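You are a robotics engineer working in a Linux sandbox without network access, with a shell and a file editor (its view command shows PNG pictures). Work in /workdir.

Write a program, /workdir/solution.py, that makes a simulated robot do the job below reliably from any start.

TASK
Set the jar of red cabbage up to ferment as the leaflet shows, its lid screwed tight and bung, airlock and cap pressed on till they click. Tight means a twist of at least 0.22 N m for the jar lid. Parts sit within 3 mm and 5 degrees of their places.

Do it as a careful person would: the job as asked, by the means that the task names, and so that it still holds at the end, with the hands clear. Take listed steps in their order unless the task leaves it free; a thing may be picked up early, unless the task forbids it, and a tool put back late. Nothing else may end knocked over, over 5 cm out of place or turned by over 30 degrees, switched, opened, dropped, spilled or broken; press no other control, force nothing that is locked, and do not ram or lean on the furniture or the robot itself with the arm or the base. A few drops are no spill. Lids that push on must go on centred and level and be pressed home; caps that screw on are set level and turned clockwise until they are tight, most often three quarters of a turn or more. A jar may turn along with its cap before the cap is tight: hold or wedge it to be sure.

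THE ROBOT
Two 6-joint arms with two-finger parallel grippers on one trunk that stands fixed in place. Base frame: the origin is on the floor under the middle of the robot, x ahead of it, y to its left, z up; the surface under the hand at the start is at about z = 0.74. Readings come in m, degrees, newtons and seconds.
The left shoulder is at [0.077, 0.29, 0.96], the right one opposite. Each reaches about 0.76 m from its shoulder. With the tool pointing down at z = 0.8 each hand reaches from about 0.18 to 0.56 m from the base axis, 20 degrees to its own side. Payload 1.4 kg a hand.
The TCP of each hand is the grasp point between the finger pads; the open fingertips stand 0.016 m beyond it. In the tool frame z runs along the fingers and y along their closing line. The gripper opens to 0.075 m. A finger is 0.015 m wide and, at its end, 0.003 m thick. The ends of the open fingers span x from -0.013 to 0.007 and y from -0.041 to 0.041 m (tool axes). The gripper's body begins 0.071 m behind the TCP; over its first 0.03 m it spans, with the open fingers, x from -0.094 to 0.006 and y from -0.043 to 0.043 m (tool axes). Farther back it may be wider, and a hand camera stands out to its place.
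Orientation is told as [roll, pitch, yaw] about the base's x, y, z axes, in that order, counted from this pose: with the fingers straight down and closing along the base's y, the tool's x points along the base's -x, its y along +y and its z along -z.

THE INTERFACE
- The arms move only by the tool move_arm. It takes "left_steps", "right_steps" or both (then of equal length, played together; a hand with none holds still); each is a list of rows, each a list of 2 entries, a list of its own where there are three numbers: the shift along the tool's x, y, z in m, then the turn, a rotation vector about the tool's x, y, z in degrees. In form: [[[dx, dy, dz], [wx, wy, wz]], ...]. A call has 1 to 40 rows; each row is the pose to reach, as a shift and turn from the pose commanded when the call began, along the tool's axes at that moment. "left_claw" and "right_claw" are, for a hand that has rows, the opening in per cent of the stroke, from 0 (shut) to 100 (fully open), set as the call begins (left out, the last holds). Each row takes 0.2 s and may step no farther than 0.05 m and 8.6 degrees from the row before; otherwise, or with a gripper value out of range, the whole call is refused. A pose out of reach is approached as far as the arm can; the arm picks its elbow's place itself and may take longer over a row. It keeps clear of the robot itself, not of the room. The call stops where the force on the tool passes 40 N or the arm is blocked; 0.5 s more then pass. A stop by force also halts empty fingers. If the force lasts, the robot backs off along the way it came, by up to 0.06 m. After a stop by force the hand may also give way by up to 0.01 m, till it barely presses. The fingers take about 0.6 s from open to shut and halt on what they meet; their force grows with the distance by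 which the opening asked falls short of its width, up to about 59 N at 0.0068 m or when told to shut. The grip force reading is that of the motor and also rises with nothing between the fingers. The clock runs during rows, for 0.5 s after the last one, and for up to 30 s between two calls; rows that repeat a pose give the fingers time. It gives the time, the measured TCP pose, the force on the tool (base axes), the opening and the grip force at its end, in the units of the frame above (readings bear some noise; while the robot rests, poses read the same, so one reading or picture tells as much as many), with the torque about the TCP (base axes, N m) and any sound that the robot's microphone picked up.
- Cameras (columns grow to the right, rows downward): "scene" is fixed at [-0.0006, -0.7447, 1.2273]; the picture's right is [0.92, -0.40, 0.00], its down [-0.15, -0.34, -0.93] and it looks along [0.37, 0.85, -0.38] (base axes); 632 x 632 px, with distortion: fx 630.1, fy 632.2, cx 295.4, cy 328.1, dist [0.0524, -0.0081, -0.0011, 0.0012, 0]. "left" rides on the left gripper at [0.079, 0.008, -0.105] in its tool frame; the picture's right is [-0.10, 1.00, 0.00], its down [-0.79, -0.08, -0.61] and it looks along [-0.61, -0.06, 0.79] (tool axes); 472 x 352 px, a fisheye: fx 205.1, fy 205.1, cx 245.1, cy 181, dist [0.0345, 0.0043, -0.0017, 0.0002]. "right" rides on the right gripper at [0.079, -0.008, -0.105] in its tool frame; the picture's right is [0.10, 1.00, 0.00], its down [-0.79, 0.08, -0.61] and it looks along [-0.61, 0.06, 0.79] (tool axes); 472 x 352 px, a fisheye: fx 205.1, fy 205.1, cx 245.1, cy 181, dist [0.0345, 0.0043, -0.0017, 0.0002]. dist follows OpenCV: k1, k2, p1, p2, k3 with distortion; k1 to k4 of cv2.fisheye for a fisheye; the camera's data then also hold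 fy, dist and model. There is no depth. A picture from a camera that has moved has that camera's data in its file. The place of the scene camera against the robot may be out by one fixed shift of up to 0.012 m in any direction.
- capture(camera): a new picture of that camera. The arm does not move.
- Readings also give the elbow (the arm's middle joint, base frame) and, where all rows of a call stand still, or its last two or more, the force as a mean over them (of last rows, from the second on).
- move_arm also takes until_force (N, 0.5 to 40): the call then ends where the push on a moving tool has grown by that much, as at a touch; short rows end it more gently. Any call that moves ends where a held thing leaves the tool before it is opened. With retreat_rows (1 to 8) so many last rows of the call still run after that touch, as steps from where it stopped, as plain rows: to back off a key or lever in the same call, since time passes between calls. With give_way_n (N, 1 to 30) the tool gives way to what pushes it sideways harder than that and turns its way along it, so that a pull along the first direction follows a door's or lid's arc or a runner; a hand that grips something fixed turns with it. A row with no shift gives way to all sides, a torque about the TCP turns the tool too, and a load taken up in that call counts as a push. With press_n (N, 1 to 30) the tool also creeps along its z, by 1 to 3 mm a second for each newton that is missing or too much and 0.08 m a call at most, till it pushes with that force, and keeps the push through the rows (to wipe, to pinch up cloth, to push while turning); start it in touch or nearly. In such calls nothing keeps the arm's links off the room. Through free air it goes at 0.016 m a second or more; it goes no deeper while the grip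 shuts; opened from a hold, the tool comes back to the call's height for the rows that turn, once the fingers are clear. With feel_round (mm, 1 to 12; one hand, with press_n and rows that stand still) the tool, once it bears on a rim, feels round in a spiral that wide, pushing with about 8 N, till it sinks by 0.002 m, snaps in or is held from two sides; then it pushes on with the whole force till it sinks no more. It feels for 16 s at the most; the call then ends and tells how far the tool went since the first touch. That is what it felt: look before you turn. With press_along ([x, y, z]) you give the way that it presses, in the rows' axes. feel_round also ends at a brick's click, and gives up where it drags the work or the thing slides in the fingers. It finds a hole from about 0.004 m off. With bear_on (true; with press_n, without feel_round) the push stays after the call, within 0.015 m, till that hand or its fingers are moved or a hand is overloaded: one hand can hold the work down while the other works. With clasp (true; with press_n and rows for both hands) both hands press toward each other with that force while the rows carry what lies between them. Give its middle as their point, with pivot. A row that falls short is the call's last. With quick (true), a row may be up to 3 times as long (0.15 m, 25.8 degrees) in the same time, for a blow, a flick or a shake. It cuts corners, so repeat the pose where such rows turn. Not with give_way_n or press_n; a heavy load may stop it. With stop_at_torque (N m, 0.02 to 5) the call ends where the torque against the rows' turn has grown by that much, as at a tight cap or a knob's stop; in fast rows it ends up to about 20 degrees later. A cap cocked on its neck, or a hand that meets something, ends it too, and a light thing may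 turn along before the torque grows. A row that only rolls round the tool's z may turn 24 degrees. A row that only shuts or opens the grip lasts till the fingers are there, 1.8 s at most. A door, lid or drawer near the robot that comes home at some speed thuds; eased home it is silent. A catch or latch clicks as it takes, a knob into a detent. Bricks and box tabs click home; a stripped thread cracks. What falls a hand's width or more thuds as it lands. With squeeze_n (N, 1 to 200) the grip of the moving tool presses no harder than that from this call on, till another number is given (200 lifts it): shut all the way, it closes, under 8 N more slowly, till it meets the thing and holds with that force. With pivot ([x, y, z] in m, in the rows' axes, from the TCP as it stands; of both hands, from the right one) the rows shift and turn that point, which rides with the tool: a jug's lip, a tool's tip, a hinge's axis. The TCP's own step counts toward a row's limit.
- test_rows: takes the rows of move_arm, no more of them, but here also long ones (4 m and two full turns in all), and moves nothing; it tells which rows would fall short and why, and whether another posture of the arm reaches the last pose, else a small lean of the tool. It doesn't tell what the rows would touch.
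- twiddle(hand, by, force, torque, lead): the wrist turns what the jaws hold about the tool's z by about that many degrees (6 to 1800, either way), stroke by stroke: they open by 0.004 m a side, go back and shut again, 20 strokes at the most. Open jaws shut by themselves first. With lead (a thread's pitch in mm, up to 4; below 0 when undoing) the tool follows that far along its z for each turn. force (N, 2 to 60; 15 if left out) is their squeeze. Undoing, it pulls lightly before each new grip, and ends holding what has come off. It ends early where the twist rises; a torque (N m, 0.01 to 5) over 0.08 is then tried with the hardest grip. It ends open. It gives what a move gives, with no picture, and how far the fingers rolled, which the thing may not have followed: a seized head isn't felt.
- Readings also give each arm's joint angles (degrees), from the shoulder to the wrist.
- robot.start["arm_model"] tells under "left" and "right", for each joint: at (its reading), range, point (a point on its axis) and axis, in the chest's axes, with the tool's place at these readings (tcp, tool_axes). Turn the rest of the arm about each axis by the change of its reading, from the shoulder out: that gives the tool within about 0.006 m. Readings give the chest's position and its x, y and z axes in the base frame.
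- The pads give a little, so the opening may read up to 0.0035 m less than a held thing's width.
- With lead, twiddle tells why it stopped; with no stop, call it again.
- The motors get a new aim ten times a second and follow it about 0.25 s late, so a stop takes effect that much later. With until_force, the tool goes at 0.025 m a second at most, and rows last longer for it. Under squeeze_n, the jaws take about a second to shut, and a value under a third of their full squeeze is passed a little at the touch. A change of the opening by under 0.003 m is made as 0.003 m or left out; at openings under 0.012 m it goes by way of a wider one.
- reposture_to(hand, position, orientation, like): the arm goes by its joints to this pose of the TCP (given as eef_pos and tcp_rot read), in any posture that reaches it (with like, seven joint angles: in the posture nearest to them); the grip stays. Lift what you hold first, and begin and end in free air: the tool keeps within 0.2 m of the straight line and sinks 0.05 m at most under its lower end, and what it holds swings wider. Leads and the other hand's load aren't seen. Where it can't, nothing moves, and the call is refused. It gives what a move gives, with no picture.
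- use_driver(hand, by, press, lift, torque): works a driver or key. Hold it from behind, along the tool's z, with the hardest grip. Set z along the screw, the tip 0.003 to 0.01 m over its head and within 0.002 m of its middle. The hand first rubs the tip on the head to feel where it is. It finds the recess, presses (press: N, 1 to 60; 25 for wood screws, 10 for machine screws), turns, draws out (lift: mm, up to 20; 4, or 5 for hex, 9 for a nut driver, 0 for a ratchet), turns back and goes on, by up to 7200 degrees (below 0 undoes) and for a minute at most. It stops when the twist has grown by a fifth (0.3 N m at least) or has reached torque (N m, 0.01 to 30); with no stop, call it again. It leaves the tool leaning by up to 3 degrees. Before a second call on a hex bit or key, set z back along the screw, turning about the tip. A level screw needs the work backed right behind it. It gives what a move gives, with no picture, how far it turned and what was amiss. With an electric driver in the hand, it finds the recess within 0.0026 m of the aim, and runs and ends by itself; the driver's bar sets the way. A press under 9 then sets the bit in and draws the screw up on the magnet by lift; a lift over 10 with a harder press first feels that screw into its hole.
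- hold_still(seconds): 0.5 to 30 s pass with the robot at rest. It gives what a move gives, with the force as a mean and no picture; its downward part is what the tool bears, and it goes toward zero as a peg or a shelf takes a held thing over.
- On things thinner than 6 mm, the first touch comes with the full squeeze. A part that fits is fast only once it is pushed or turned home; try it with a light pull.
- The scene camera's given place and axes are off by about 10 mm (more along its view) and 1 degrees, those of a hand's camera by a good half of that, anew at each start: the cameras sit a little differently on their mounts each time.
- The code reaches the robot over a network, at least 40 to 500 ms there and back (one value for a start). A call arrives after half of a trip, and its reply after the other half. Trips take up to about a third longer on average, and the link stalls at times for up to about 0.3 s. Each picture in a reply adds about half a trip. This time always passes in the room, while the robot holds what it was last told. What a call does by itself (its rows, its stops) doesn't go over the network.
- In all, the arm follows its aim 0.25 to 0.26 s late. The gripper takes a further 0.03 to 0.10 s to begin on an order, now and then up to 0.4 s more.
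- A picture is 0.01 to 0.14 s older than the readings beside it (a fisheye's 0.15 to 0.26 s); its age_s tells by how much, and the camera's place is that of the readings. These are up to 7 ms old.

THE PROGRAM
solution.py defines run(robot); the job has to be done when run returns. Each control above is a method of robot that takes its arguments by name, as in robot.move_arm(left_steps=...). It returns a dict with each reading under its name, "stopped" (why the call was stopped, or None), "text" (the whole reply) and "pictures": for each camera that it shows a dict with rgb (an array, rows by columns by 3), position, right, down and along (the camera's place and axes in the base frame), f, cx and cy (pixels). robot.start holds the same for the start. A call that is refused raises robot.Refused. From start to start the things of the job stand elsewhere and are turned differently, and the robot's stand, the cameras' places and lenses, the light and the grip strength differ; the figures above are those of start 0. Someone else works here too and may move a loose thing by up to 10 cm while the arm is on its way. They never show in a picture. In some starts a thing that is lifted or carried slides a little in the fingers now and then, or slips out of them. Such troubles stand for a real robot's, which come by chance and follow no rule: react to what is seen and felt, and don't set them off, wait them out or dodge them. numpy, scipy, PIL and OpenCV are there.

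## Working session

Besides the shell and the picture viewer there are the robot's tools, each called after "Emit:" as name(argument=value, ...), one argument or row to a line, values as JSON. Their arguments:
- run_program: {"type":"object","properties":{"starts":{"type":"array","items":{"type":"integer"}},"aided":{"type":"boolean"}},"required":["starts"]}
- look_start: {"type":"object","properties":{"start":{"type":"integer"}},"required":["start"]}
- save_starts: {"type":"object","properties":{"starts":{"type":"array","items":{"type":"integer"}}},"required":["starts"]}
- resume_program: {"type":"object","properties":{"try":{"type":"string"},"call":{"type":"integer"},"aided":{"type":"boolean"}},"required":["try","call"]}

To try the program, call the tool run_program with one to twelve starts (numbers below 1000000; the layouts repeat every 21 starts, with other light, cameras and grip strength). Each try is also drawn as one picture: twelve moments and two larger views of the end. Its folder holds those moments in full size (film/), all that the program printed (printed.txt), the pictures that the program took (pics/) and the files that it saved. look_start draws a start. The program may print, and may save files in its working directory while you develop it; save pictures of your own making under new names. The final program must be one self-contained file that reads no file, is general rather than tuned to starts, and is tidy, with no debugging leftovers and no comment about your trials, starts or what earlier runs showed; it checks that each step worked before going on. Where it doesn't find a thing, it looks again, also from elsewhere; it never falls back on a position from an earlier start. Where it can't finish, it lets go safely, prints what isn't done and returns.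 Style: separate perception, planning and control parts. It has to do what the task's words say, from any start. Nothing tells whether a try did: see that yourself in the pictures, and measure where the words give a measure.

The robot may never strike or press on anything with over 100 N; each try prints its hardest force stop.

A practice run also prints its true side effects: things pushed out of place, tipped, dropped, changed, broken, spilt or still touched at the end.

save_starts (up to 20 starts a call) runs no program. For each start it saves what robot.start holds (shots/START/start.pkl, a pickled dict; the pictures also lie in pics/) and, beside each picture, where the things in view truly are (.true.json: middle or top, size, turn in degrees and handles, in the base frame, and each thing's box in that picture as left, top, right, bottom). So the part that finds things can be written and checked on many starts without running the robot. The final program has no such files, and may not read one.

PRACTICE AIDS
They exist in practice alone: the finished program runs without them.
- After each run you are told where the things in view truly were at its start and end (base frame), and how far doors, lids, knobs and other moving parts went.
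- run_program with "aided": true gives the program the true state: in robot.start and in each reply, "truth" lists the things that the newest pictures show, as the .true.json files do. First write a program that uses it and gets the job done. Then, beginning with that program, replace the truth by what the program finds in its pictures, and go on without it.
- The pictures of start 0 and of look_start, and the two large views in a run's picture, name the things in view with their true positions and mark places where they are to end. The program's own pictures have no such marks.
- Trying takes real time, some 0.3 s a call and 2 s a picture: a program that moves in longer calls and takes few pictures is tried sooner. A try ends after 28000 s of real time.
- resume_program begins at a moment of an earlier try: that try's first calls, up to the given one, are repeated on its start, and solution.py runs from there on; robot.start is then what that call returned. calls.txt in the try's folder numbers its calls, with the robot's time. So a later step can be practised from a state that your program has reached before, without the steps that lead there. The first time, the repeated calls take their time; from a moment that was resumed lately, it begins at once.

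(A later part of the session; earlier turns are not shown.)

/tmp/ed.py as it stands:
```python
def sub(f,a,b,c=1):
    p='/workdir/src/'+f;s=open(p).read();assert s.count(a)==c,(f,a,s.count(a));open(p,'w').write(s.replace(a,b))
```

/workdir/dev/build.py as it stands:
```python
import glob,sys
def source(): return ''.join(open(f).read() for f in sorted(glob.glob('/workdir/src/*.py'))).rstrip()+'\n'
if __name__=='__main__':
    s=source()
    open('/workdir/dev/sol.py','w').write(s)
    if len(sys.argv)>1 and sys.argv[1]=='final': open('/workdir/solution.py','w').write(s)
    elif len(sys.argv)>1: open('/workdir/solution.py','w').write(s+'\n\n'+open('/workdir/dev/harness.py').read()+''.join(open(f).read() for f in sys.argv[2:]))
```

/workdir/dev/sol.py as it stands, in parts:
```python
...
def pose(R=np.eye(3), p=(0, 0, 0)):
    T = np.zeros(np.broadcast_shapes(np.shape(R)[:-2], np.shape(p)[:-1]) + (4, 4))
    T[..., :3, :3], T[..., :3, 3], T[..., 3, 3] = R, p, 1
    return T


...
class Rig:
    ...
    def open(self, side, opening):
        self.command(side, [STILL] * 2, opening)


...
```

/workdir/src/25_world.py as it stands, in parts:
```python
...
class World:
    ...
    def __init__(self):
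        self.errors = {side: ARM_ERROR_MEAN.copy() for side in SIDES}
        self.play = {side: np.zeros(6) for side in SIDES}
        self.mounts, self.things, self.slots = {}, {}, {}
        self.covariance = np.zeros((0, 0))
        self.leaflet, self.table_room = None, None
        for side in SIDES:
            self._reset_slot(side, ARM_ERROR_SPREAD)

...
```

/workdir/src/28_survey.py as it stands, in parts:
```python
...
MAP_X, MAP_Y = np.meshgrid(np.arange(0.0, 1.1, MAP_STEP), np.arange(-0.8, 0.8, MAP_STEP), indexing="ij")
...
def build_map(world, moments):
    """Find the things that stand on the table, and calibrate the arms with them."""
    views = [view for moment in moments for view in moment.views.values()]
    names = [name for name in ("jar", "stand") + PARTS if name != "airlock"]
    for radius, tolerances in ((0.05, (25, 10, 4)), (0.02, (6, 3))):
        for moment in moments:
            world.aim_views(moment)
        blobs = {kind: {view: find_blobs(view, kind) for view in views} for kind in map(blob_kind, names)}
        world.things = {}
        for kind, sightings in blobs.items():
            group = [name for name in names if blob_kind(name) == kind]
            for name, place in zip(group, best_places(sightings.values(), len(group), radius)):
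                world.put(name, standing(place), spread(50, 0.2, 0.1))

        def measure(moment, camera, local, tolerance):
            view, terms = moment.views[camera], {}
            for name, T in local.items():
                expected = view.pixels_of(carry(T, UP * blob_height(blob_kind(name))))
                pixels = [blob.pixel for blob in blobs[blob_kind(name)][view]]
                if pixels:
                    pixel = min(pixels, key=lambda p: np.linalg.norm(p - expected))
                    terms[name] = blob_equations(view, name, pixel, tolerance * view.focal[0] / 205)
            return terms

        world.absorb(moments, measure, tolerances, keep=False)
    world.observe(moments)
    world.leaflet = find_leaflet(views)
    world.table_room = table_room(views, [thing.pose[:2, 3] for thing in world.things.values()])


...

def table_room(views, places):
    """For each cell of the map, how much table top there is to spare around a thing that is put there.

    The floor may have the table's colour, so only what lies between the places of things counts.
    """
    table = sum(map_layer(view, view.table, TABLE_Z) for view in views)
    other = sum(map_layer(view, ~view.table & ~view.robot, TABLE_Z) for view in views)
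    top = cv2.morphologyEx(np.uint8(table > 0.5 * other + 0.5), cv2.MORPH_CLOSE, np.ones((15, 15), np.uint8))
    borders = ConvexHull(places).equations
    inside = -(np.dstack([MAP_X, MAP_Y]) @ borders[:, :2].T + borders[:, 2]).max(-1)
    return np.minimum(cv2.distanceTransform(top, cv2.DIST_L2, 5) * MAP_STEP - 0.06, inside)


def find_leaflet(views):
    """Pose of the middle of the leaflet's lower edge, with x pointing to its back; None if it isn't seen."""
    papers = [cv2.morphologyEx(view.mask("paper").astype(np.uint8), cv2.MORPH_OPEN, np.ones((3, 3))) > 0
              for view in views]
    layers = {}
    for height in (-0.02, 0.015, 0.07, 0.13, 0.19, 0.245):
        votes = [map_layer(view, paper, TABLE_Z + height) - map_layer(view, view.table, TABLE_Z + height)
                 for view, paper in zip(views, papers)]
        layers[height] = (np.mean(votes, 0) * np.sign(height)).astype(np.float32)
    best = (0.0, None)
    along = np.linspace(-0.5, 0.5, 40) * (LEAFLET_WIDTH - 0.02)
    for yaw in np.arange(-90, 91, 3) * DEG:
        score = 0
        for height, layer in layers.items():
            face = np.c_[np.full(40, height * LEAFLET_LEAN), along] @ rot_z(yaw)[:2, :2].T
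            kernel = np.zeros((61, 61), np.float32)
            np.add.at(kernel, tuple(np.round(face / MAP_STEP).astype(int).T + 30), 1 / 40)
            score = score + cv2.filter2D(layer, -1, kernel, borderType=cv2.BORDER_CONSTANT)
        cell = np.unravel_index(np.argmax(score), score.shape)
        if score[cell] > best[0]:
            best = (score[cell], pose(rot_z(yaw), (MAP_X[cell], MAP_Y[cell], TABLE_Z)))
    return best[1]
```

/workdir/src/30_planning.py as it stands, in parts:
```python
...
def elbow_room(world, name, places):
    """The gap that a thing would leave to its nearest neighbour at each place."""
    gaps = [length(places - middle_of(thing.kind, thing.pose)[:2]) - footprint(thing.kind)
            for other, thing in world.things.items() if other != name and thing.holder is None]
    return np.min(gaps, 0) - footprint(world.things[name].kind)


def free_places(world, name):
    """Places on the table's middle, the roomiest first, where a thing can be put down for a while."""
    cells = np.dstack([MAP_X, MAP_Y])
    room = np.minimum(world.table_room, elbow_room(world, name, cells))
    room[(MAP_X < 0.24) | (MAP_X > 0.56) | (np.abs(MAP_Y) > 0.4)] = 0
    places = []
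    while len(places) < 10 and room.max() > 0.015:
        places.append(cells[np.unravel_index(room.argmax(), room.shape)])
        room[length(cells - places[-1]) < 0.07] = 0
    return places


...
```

View /workdir/pics/m.png

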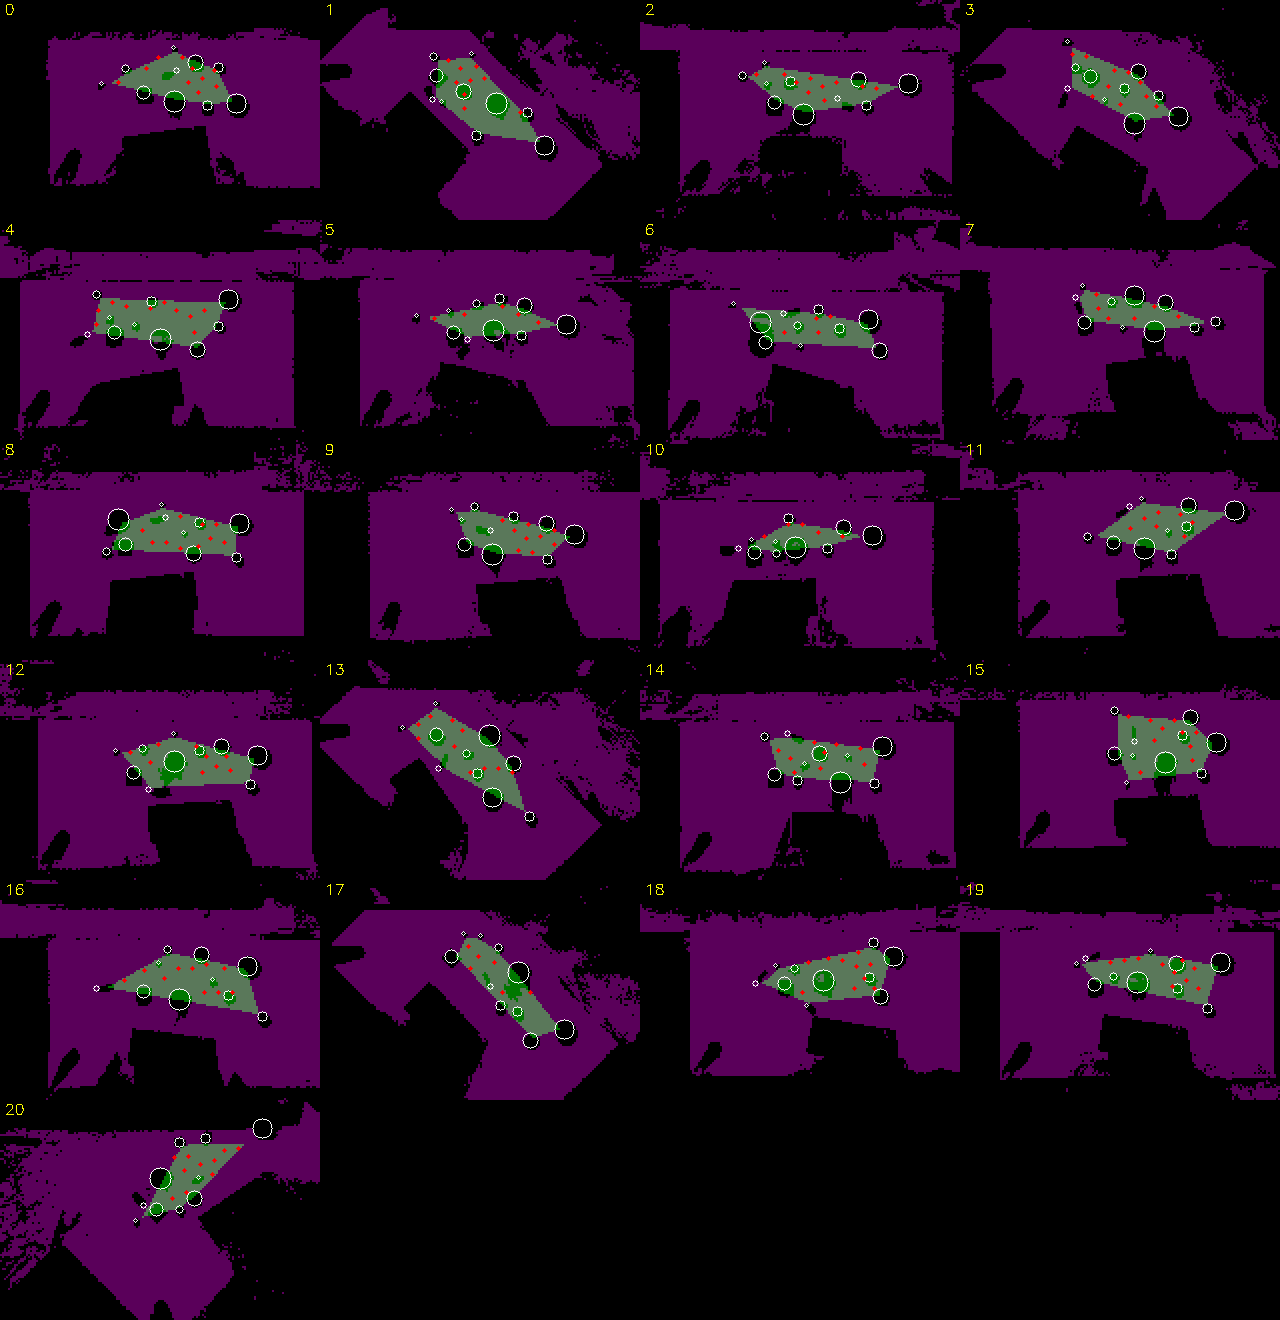

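```bash
cd /workdir && python3 - <<'E'
import sys;sys.path.insert(0,'/tmp')
from ed import sub
sub('28_survey.py','''    world.table_room = table_room(views, [thing.pose[:2, 3] for thing in world.things.values()])
''','''    world.table_borders = ConvexHull([thing.pose[:2, 3] for thing in world.things.values()]).equations
''')
s=open('/workdir/src/28_survey.py').read()
a=s.index('def table_room(');b=s.index('def find_leaflet(')
open('/workdir/src/28_survey.py','w').write(s[:a]+s[b:])
sub('25_world.py','self.leaflet, self.table_room = None, None','self.leaflet, self.table_borders = None, None')
sub('30_planning.py','''    """Places on the table's middle, the roomiest first, where a thing can be put down for a while."""
    cells = np.dstack([MAP_X, MAP_Y])
    room = np.minimum(world.table_room, elbow_room(world, name, cells))
''','''    """Places where a thing can be put down for a while, the roomiest first.

    Only what lies between the things as they first stood is sure to be table top.
    """
    cells = np.dstack([MAP_X, MAP_Y])
    inside = -(cells @ world.table_borders[:, :2].T + world.table_borders[:, 2]).max(-1)
    room = np.minimum(inside + 0.015, elbow_room(world, name, cells))
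''')
E
grep -n "Trouble\|place_strains\|plan_pick\|pick_strains" src/*.py | grep -v "raise Trouble" ; grep -n "!!\|^--\|=====" runs/034_start48/trace.txt | head -60
```

```text
src/30_planning.py:165:def pick_strains(world, side, name, T):
src/30_planning.py:180:def place_strains(world, side, name, seat, lifts):
src/30_planning.py:191:def plan_pick(world, name, seat, lifts, sides=SIDES):
src/30_planning.py:194:    picks = {side: pick_strains(world, side, name, here) for side in sides}
src/30_planning.py:195:    places = {side: place_strains(world, side, name, seat, lifts) for side in SIDES}
src/30_planning.py:204:        there = {side: pick_strains(world, side, name, spot)[1] for side in SIDES}
src/30_planning.py:292:                grip = min(pick_strains(world, arm, name, end)[1].min() for arm in SIDES)
src/30_planning.py:310:               for tilt, hand, strain in zip(TILTS, *pick_strains(world, side, name, world.things[name].pose))]
src/40_control.py:6:class Trouble(Exception):
src/50_task.py:94:                with suppress(Trouble):
src/50_task.py:237:            plan = plan_pick(self.world, name, self.seat(name, FITS[name].lowest), self.lifts(name))
src/50_task.py:537:            with suppress(Trouble):
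src/50_task.py:552:            except Trouble as trouble:
src/50_task.py:564:            except Trouble:
1:-- scan
27:===== grid
28:-- grasp grid left
42:-- bring grid
53:-- enter grid
92:===== grid true[  1.  -1. 123.] tilt0 est[  0.    0.  123.1] tilt0.0 err[-1.   1.   0.1]
94:===== weight 1
95:-- grasp weight 1 right
109:-- bring weight 1
120:-- enter weight 1
150:===== weight 1 true[  1.   0. 112.] tilt0 est[  0.6   0.6 112. ] tilt0.0 err[-0.4  0.6  0. ]
152:===== weight 2
153:-- grasp weight 2 left
167:-- bring weight 2
168:-- put_down weight 2
179:!! Fitting the weight 2: the weight 2 can't be fitted as it was held.
180:-- recover
183:-- grasp weight 2 left
197:-- bring weight 2
198:-- put_down weight 2
209:!! Fitting the weight 2: the weight 2 can't be fitted as it was held.
210:-- recover
214:-- grasp weight 2 left
227:-- bring weight 2
228:-- put_down weight 2
239:!! Fitting the weight 2: the weight 2 can't be fitted as it was held.
240:-- recover
244:-- grasp weight 2 left
257:-- bring weight 2
262:-- put_down weight 2
273:!! Fitting the weight 2: the weight 2 can't be fitted as it was held.
274:-- recover
277:-- grasp weight 2 left
290:-- put_down weight 2
301:!! Fitting the weight 2: the weight 2 isn't where it was.
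302:-- recover
306:-- scan
325:!! Fitting the weight 2: the weight 2 can't be found.
326:-- recover
329:-- scan
352:!! Fitting the weight 2: the weight 2 can't be found.
353:-- recover
356:!! GAVE UP the weight 2 could not be fitted
```

```bash
cd /workdir && cat dev/ent.py; cat dev/ent2.py; cat dev/drop.py; python3 dev/ent.py cap 034 2>&1 | head -70
```

```text
"""ent.py part prefix... : the lowering tries of a part"""
import sys,glob,re
part=sys.argv[1]
for d in sorted(sum([glob.glob(f'/workdir/runs/{p}*') for p in sys.argv[2:]],[])):
    try: L=open(d+'/trace.txt').read().split('\n')
    except Exception: continue
    on=False;out=[]
    for l in L:
        if l.startswith('-- enter '+part): on=True;out.append('|');continue
        if on and (l.startswith('--') or l.startswith('!!') or l.startswith('==')): on=False
        if not on: continue
        m=re.match(r'#(\d+) t\d+ move . n\d+ .*F\[(.*?)\]',l)
        if m: F=m.group(2).split();lastF=float(F[2]);n=m.group(1)
        m=re.match(r'   held .* true\[(.*?)\] tilt(\d+) est\[(.*?)\] tilt([\d.]+)',l)
        if m:
            t=[int(float(x)) for x in m.group(1).split()];e=[float(x) for x in m.group(3).split()]
            out.append('%d,%d,%d/%s(%.1f,%.1f)F%.0f'%(*t,m.group(2),e[0],e[1],lastF))
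    if out: print(d.split('/')[-1].replace('start',''),' '.join(out)[:400])
"""ent2.py prefix... : true place (ahead, beside) of each part before each lowering, and how it ended"""
import sys,glob,re,pickle,numpy as np
sys.path.insert(0,'/workdir/dev')
from sol import *
NM={'weight':'pickle weight','lid':'jar lid','bung':'rubber bung','float':'airlock float','cap':'airlock cap','grid':'pressing grid','airlock':'airlock'}
res={}
for d in sorted(sum([glob.glob(f'/workdir/runs/{p}*') for p in sys.argv[1:]],[])):
    try: L=open(d+'/trace.txt').read().split('\n');log=pickle.load(open(d+'/log.pkl','rb'))
    except Exception: continue
    part=None;prev=None
    for l in L:
        if l.startswith('-- enter '): part=l[9:].strip();prev=None;low=None;continue
        if l[:2] in('--','!!','=='): part=None
        if not part: continue
        m=re.match(r'#(\d+) t\d+ move (.) n(\d+) d\[(.*?)\] .*F\[(.*?)\]',l)
        if m:
            n=int(m.group(1));side='left' if m.group(2)=='l' else 'right';dd=np.array(m.group(4).split(),float)
            T=read_pose(log[n][2],side);dz=(T[:3,:3]@dd)[2]
            if prev is not None and dz<-6.5 and int(m.group(3))>=5 and prev[2]<1000*(FITS[part].entry+0.009+height_of(part.split()[0])/2): low=(prev,T,float(m.group(5).split()[2]),side)
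        m=re.match(r'   held .* true\[(.*?)\] tilt(\d+) est\[(.*?)\] tilt([\d.]+)',l)
        if m:
            t=np.array(m.group(1).split(),float)
            if low is not None:
                p,T,F,side=low;h=heading_of(T[:3,1])-np.pi/2;R=rot_z(-h)
                ok=t[2]/1000-height_of(part.split()[0])/2<(FITS[part].entry+FITS[part].inside)/2+0.0003 and int(m.group(2))<6
                res.setdefault(part.split()[0],[]).append((d.split('/')[-1].replace('start',''),(R@p)[:2],(R@t)[:2],ok,F,np.degrees(angle_between(T[:3,2],-UP))));low=None
            prev=t
for k,v in res.items():
    a=np.array([x[1] for x in v]);ok=np.array([x[3] for x in v])
    print(k,len(v),'fail',(~ok).sum(),'mean',a.mean(0).round(2),'sd',a.std(0).round(2))
    print('    fails:',' '.join('%s(%.1f,%.1f)>(%.1f,%.1f)F%.0f t%.0f'%(x[0],*x[1],*x[2],x[4],x[5]) for x in v if not x[3]))
    print('    ok ahead',np.sort(a[ok,0]).round(1).tolist())
"""drop.py prefix... : how weights, grid and float move as they are let go"""
import sys,glob,re,pickle,numpy as np
sys.path.insert(0,'/workdir/dev')
from sol import *
NM={'weight':'pickle weight','float':'airlock float','grid':'pressing grid'}
for part in('grid','weight 1','weight 2','float'):
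  print('==',part)
  for d in sorted(sum([glob.glob(f'/workdir/runs/{p}*') for p in sys.argv[1:]],[])):
    try: L=open(d+'/trace.txt').read().split('\n');log=pickle.load(open(d+'/log.pkl','rb'))
    except Exception: continue
    on=False
    for l in L:
        if l.startswith('-- enter '): on=l[9:].strip()==part;continue
        if l[:2] in('!!','=='): on=False
        m=on and re.match(r'#(\d+) t\d+ move (.) n2 .*claw',l)
        if not m: continue
        n=int(m.group(1));side='left' if m.group(2)=='l' else 'right';T=read_pose(log[n][2],side);R=rot_z(-(heading_of(T[:3,1])-np.pi/2))
        def pos(n,nm):
            tr=log[n][2].get('truth') or [];j=[np.array(x['centre']) for x in tr if x['name']=='pickling jar']
            c=[np.array(x['centre'])-j[0]*[1,1,0]-[0,0,.74] for x in tr if x['name']==nm and j]
            c=[x for x in c if length(x[:2])<.012]
            return R@max(c,key=lambda x:x[2])*1000 if c else np.full(3,np.nan)
        k=NM[part.split()[0]];a,b=pos(n-1,k),pos(n+1,k);g0,g1=pos(n-1,NM['grid']),pos(n+1,NM['grid'])
        dh=R@(T[:3,3]-read_pose(log[n-3][2],side)[:3,3])*1000 if log[n-3][0]=='move_arm' else np.zeros(3)
        f=lambda v:'(%4.1f,%4.1f)'%tuple(v[:2])
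        print('%-7s %s tilt%3.0f fall%3.0f from%s jump%s end%s grid%s>%s hand%s w%.1f'%(d.split('/')[-1].replace('start',''),side[0],angle_between(T[:3,2],-UP)/DEG,a[2]-b[2],f(a),f(b-a),f(b),f(g0),f(g1),f(dh),log[n-3][2][side+'_grip_width']*1000))
        on=False
034_43 | 2,0,257/1(1.7,0.3)F-1 1,0,255/0(0.8,-0.2)F0 1,-1,246/0(0.5,-0.3)F1
034_44 | 2,-1,257/1(2.0,-1.4)F0 1,-2,254/1(1.2,-2.0)F0 1,-1,257/1(1.8,-0.3)F-1 5,-2,253/2(5.2,-2.3)F3 6,-3,247/36(6.8,-2.6)F1 | 1,-2,255/1(1.9,-1.5)F1 1,-2,259/0(1.9,-1.3)F-1 1,-1,256/1(2.4,-0.5)F0 3,-1,253/2(3.4,-0.9)F6 3,-1,251/9(3.4,-1.2)F1 0,1,254/3(0.8,0.7)F-1 0,0,256/1(0.9,0.3)F-0 0,0,256/1(1.0,0.2)F1 0,0,258/1(1.0,0.3)F-0 0,0,248/1(1.2,-0.1)F0
034_46 | 0,-2,256/0(0.5,-2.0)F-0 0,-1,257/0(0.8,-1.5)F-0 -1,0,256/0(0.0,-0.3)F-0 -1,0,247/0(0.0,-0.3)F1
034_47 | 1,1,257/0(2.4,0.8)F0 1,-1,257/0(1.6,-1.2)F0 0,0,247/1(1.3,-0.5)F-0
034_52 | 1,2,255/0(1.3,1.7)F0 0,1,256/0(0.6,1.3)F0 -1,0,246/0(0.0,0.3)F1
034_54 | 2,1,256/1(2.3,1.8)F1 1,-1,257/0(2.2,-0.3)F-0 1,-1,258/0(1.6,-0.4)F-1 1,-1,256/1(1.9,-0.1)F-0 1,0,247/1(1.3,-0.0)F1
034_58 | 0,-1,257/1(1.1,-0.5)F-0 0,-1,246/1(0.8,-0.4)F-0
034_60 | 2,-1,254/1(2.4,-1.0)F1 2,0,255/0(1.9,0.3)F1 1,1,245/0(1.5,1.4)F0
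034_61 | 0,-1,259/0(1.4,-0.5)F0 3,-2,252/4(3.0,-1.8)F6 4,-2,249/20(4.7,-2.3)F0
```

```bash
cd /workdir && python3 dev/ent2.py 034 028 025 026 022 2>&1 | cut -c1-900
```

```text
grid 54 fail 0 mean [0.5  0.09] sd [1.07 0.76]
    fails: 
    ok ahead [-2.2, -1.8, -1.8, -1.6, -1.4, -0.9, -0.9, -0.9, -0.6, -0.2, -0.2, 0.0, 0.0, 0.0, 0.0, 0.0, 0.0, 0.0, 0.0, 0.0, 0.1, 0.7, 0.7, 0.8, 0.8, 0.8, 0.8, 0.8, 0.8, 0.8, 0.8, 0.9, 0.9, 0.9, 0.9, 0.9, 0.9, 0.9, 0.9, 0.9, 1.2, 1.2, 1.3, 1.3, 1.3, 1.4, 1.4, 1.6, 1.9, 1.9, 2.0, 2.2, 2.2, 2.8]
weight 80 fail 0 mean [0.62 0.18] sd [1.34 1.06]
    fails: 
    ok ahead [-3.1, -3.1, -2.6, -2.2, -1.8, -1.8, -1.4, -1.2, -1.2, -1.2, -0.9, -0.9, -0.9, -0.9, -0.7, -0.5, -0.5, -0.3, -0.2, -0.1, 0.0, 0.0, 0.0, 0.0, 0.1, 0.1, 0.3, 0.3, 0.3, 0.4, 0.5, 0.6, 0.7, 0.8, 0.8, 0.9, 0.9, 0.9, 0.9, 0.9, 0.9, 0.9, 0.9, 1.0, 1.0, 1.0, 1.0, 1.0, 1.1, 1.4, 1.4, 1.4, 1.4, 1.4, 1.5, 1.5, 1.5, 1.5, 1.7, 1.7, 1.8, 1.8, 1.8, 1.8, 1.8, 1.8, 1.9, 1.9, 1.9, 1.9, 1.9, 2.0, 2.0, 2.0, 2.1, 2.2, 2.2, 2.2, 2.6, 3.0]
lid 27 fail 0 mean [ 0.15 -0.24] sd [0.96 0.69]
    fails: 
    ok ahead [-1.8, -1.4, -1.4, -1.4, -0.9, -0.7, -0.6, -0.6, 0.0, 0.0, 0.0, 0.0, 0.0, 0.0, 0.4, 0.5, 0.5, 0.6, 0.8, 0.8, 0.9, 1.0, 1.2, 1.3, 1.3, 1.4, 1.9]
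bung 24 fail 1 mean [0.53 0.11] sd [0.68 0.61]
    fails: 028_9(1.3,-0.5)>(1.8,-1.3)F2 t48
    ok ahead [-0.9, -0.3, 0.0, 0.0, 0.0, 0.0, 0.0, 0.0, 0.0, 0.3, 0.4, 0.5, 0.6, 0.6, 0.7, 0.8, 0.9, 0.9, 0.9, 0.9, 1.4, 1.6, 2.2]
airlock 62 fail 51 mean [ 1.05 -0.13] sd [1.43 0.69]
    fails: 022_12(0.4,-0.9)>(3.1,0.4)F5 t54 022_3(-1.2,1.9)>(-1.2,1.9)F2 t98 025_13(-0.9,-0.4)>(-1.9,-0.8)F6 t43 025_5(0.0,0.0)>(0.8,-0.6)F5 t62 025_6(-2.9,0.7)>(-1.0,0.2)F1 t88 025_7(1.4,0.0)>(2.1,-0.7)F2 t104 025_7(0.7,0.7)>(2.1,0.7)F1 t104 025_8(0.8,-0.6)>(1.4,0.2)F3 t99 025_8(1.4,0.3)>(1.7,-1.1)F2 t100 025_8(0.8,-0.6)>(2.2,-0.3)F3 t101 025_8(1.7,-1.1)>(0.8,-0.6)F3 t103 025_8(2.2,-0.3)>(2.2,-0.3)F2 t103 025_8(1.4,0.3)>(1.4,0.3)F3 t104 025_8(1.4,0.4)>(2.7,0.7)F3 t103 025_8(2.2,-0.1)>(2.2,-0.1)F2 t103 025_8(2.2,-0.2)>(3.1,-0.7)F3 t102 025_8(2.2,-0.1)>(3.6,0.2)F2 t103 025_8(2.2,-0.4)>(3.0,-0.9)F2 t102 025_8(3.0,-1.0)>(3.6,-0.1)F2 t102 025_8(1.6,-1.2)>(2.2,-0.4)F2 t101 025_8(2.2,-0.4)>(2.2,-0.4)F3 t101 025_8(3.0,-0.9)>(3.9,-1.5)F2 t102 025_8(2.2,-0.3)>(1.4,0.2)F3 t102 025_8(2.8,0.5)>(3.6,-0.1)F2 t102 025_8(2.4,-1.7)>(3.8,-1.5)F2 t102 025_8(2.2,-0.3)>(2.2,-0.3)F3 t101 025_8(1.4,0.2)>(2.2,-
    ok ahead [-2.2, -0.9, -0.5, -0.5, -0.4, -0.2, 0.0, 0.0, 0.8, 0.8, 1.3]
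float 22 fail 0 mean [0.15 0.16] sd [1.14 0.62]
    fails: 
    ok ahead [-3.2, -2.2, -1.0, -0.8, 0.0, 0.0, 0.0, 0.0, 0.0, 0.0, 0.0, 0.3, 0.4, 0.6, 0.6, 0.9, 0.9, 0.9, 1.0, 1.3, 1.4, 2.1]
cap 23 fail 4 mean [ 0.45 -0.07] sd [0.83 0.56]
    fails: 028_11(0.3,-0.9)>(3.2,0.0)F3 t47 034_44(1.4,-0.4)>(5.3,0.6)F3 t55 034_44(1.4,-0.4)>(3.1,0.5)F6 t48 034_61(0.4,-0.9)>(3.5,-0.7)F6 t36
    ok ahead [-1.2, -1.0, -0.8, 0.0, 0.0, 0.0, 0.0, 0.0, 0.0, 0.2, 0.4, 0.5, 0.7, 0.8, 0.9, 1.3, 1.3, 1.9, 2.0]
```

```bash
cd /workdir && python3 dev/drop.py 034 028 025 026 022 2>&1 | sed -n '/== float/,$p'
```

```text
(no output)
```

```bash
cd /workdir && python3 dev/build.py && python3 dev/drop.py 034 028 025 026 2>&1 | tail -32
```

```text
028_14  l tilt 37 fall  1 from( 0.8, 1.1) jump( 0.0, 0.0) end( 0.8, 1.1) grid( 1.0, 0.1)>( 0.8, 1.1) hand( 0.4,-1.4) w52.3
028_9   l tilt 38 fall  6 from( 1.3,-1.5) jump(-0.7, 0.7) end( 0.7,-0.7) grid( 1.4,-0.1)>( 1.4,-0.1) hand( 2.8, 0.5) w52.4
034_43  r tilt 49 fall  8 from( 1.5,-1.3) jump( 0.0, 0.0) end( 1.5,-1.3) grid( 0.8,-0.6)>( 0.8,-0.6) hand( 1.1,-0.7) w52.4
034_44  l tilt 43 fall  3 from( 1.4,-0.4) jump(-0.9,-0.5) end( 0.5,-0.9) grid( 0.0, 0.0)>( 0.0, 0.0) hand( 1.5, 0.7) w52.0
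034_46  l tilt 43 fall  7 from( 1.3, 1.8) jump( 0.0, 0.0) end( 1.3, 1.8) grid( 1.8, 0.9)>( 1.8, 0.9) hand( 1.3, 0.5) w51.6
034_47  l tilt 35 fall  0 from( 0.9, 0.4) jump( 0.0, 0.0) end( 0.9, 0.4) grid( 0.9, 0.4)>( 0.9, 0.4) hand( 1.1,-0.6) w51.6
034_52  l tilt 40 fall  3 from( 0.0, 0.0) jump(-0.5, 0.9) end(-0.5, 0.9) grid( 0.9, 0.5)>( 0.9, 0.5) hand( 0.9,-0.3) w52.5
034_54  l tilt 32 fall  8 from( 0.8,-4.0) jump( 0.0, 0.0) end( 0.8,-4.0) grid( 1.3,-2.7)>( 1.3,-2.7) hand( 0.9,-0.5) w51.7
034_57  l tilt 22 fall  2 from( 0.0, 0.0) jump( 0.0, 0.0) end( 0.0, 0.0) grid( 1.0, 0.1)>( 1.0, 0.1) hand(-0.2, 0.6) w52.5
034_58  l tilt 55 fall  7 from(-0.2,-2.2) jump( 0.6, 1.3) end( 0.4,-0.9) grid( 0.7,-1.9)>( 0.4,-0.9) hand( 1.2,-0.3) w52.8
034_60  l tilt 18 fall  2 from( 0.0, 0.0) jump( 0.0, 0.0) end( 0.0, 0.0) grid(-0.3, 0.9)>(-0.3, 0.9) hand(-0.1,-0.8) w52.0
034_61  l tilt 33 fall  1 from( 1.3,-0.5) jump( 0.0, 0.0) end( 1.3,-0.5) grid( 0.9, 0.4)>( 0.9, 0.4) hand( 2.1,-0.3) w51.4
== float
025_5   l tilt 44 fall 26 from( 0.9, 0.4) jump(-0.9,-0.4) end( 0.0, 0.0) grid(-0.9,-0.4)>(-0.9,-0.4) hand(-0.5, 0.2) w21.5
025_6   r tilt 48 fall 26 from(-1.2,-0.7) jump(-0.7, 1.2) end(-1.9, 0.5) grid(-3.2,-0.2)>(-3.2,-0.2) hand( 0.0, 0.0) w21.0
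025_7   l tilt 40 fall 25 from( 0.0, 0.0) jump( 0.0, 0.0) end( 0.0, 0.0) grid(-1.2, 0.7)>(-1.2, 0.7) hand( 1.6,-0.3) w21.5
026_17  l tilt 23 fall 27 from( 0.7, 1.2) jump( 0.0, 0.0) end( 0.7, 1.2) grid( 1.0, 0.3)>( 1.0, 0.3) hand( 1.2, 0.1) w21.3
026_8   r tilt 21 fall 29 from( 0.0, 0.0) jump( 0.9,-0.3) end( 0.9,-0.3) grid( 0.0, 0.0)>( 0.0, 0.0) hand( 0.0,-0.2) w21.5
028_0   l tilt 41 fall 27 from( 0.0, 0.0) jump(-1.3, 0.5) end(-1.3, 0.5) grid( 0.4,-0.9)>( 0.4,-0.9) hand( 0.0, 0.0) w21.1
028_10  r tilt 53 fall 24 from( 0.5, 0.9) jump(-1.2,-3.9) end(-0.7,-3.1) grid( 0.3,-1.4)>( 2.2,-0.2) hand(-1.2, 0.1) w21.3
028_11  l tilt 39 fall 26 from( 0.0, 0.0) jump( 1.3,-0.6) end( 1.3,-0.6) grid( 0.9, 0.3)>( 0.9, 0.3) hand( 1.0,-0.1) w21.3
028_13  l tilt 31 fall 29 from( 0.6,-0.8) jump(-2.2,-0.5) end(-1.6,-1.2) grid( 0.0, 0.0)>( 0.0, 0.0) hand(-0.0,-0.6) w21.1
028_14  l tilt 50 fall 23 from( 0.8, 1.1) jump( 0.1,-1.0) end( 1.0, 0.1) grid( 0.8, 1.1)>( 0.8, 1.1) hand(-0.1,-0.4) w21.2
034_43  l tilt 54 fall 26 from( 0.9, 0.4) jump( 2.2,-0.1) end( 3.1, 0.3) grid( 2.2,-0.1)>( 2.2,-0.1) hand( 0.0,-0.1) w21.3
034_44  l tilt 58 fall 25 from( 1.8,-1.3) jump( 0.0, 0.0) end( 1.8,-1.3) grid( 1.4,-0.4)>( 1.4,-0.4) hand( 0.1,-0.0) w21.3
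034_46  r tilt 57 fall 25 from(-0.9, 0.5) jump( 0.9,-0.5) end( 0.0, 0.0) grid( 1.7,-1.0)>( 1.7,-1.0) hand( 0.5,-0.4) w21.4
034_47  l tilt 51 fall 27 from( 0.4,-0.9) jump(-0.4, 0.9) end( 0.0, 0.0) grid( 0.0, 0.0)>( 0.0, 0.0) hand( 0.6, 0.2) w21.2
034_52  r tilt 54 fall 26 from( 0.0, 0.0) jump( 0.0, 0.0) end( 0.0, 0.0) grid( 0.9,-0.5)>( 0.9,-0.5) hand( 0.1,-0.2) w21.1
034_54  r tilt 54 fall 27 from( 1.4, 0.2) jump(-1.4,-0.2) end( 0.0, 0.0) grid(-1.8,-2.4)>(-1.8,-2.4) hand(-0.4, 0.2) w21.1
034_58  l tilt 55 fall 25 from( 0.4,-0.9) jump(-0.4, 0.9) end( 0.0, 0.0) grid( 0.8,-1.9)>( 0.8,-1.9) hand(-0.1, 1.0) w21.1
034_60  l tilt 33 fall 26 from( 0.9, 0.3) jump( 0.0, 0.0) end( 0.9, 0.3) grid( 0.6, 1.3)>( 0.6, 1.3) hand( 0.1, 0.4) w21.2
034_61  l tilt 46 fall 26 from( 0.4,-0.9) jump( 0.0, 0.0) end( 0.4,-0.9) grid( 0.9, 0.4)>( 0.9, 0.4) hand(-0.4,-0.1) w21.3
```

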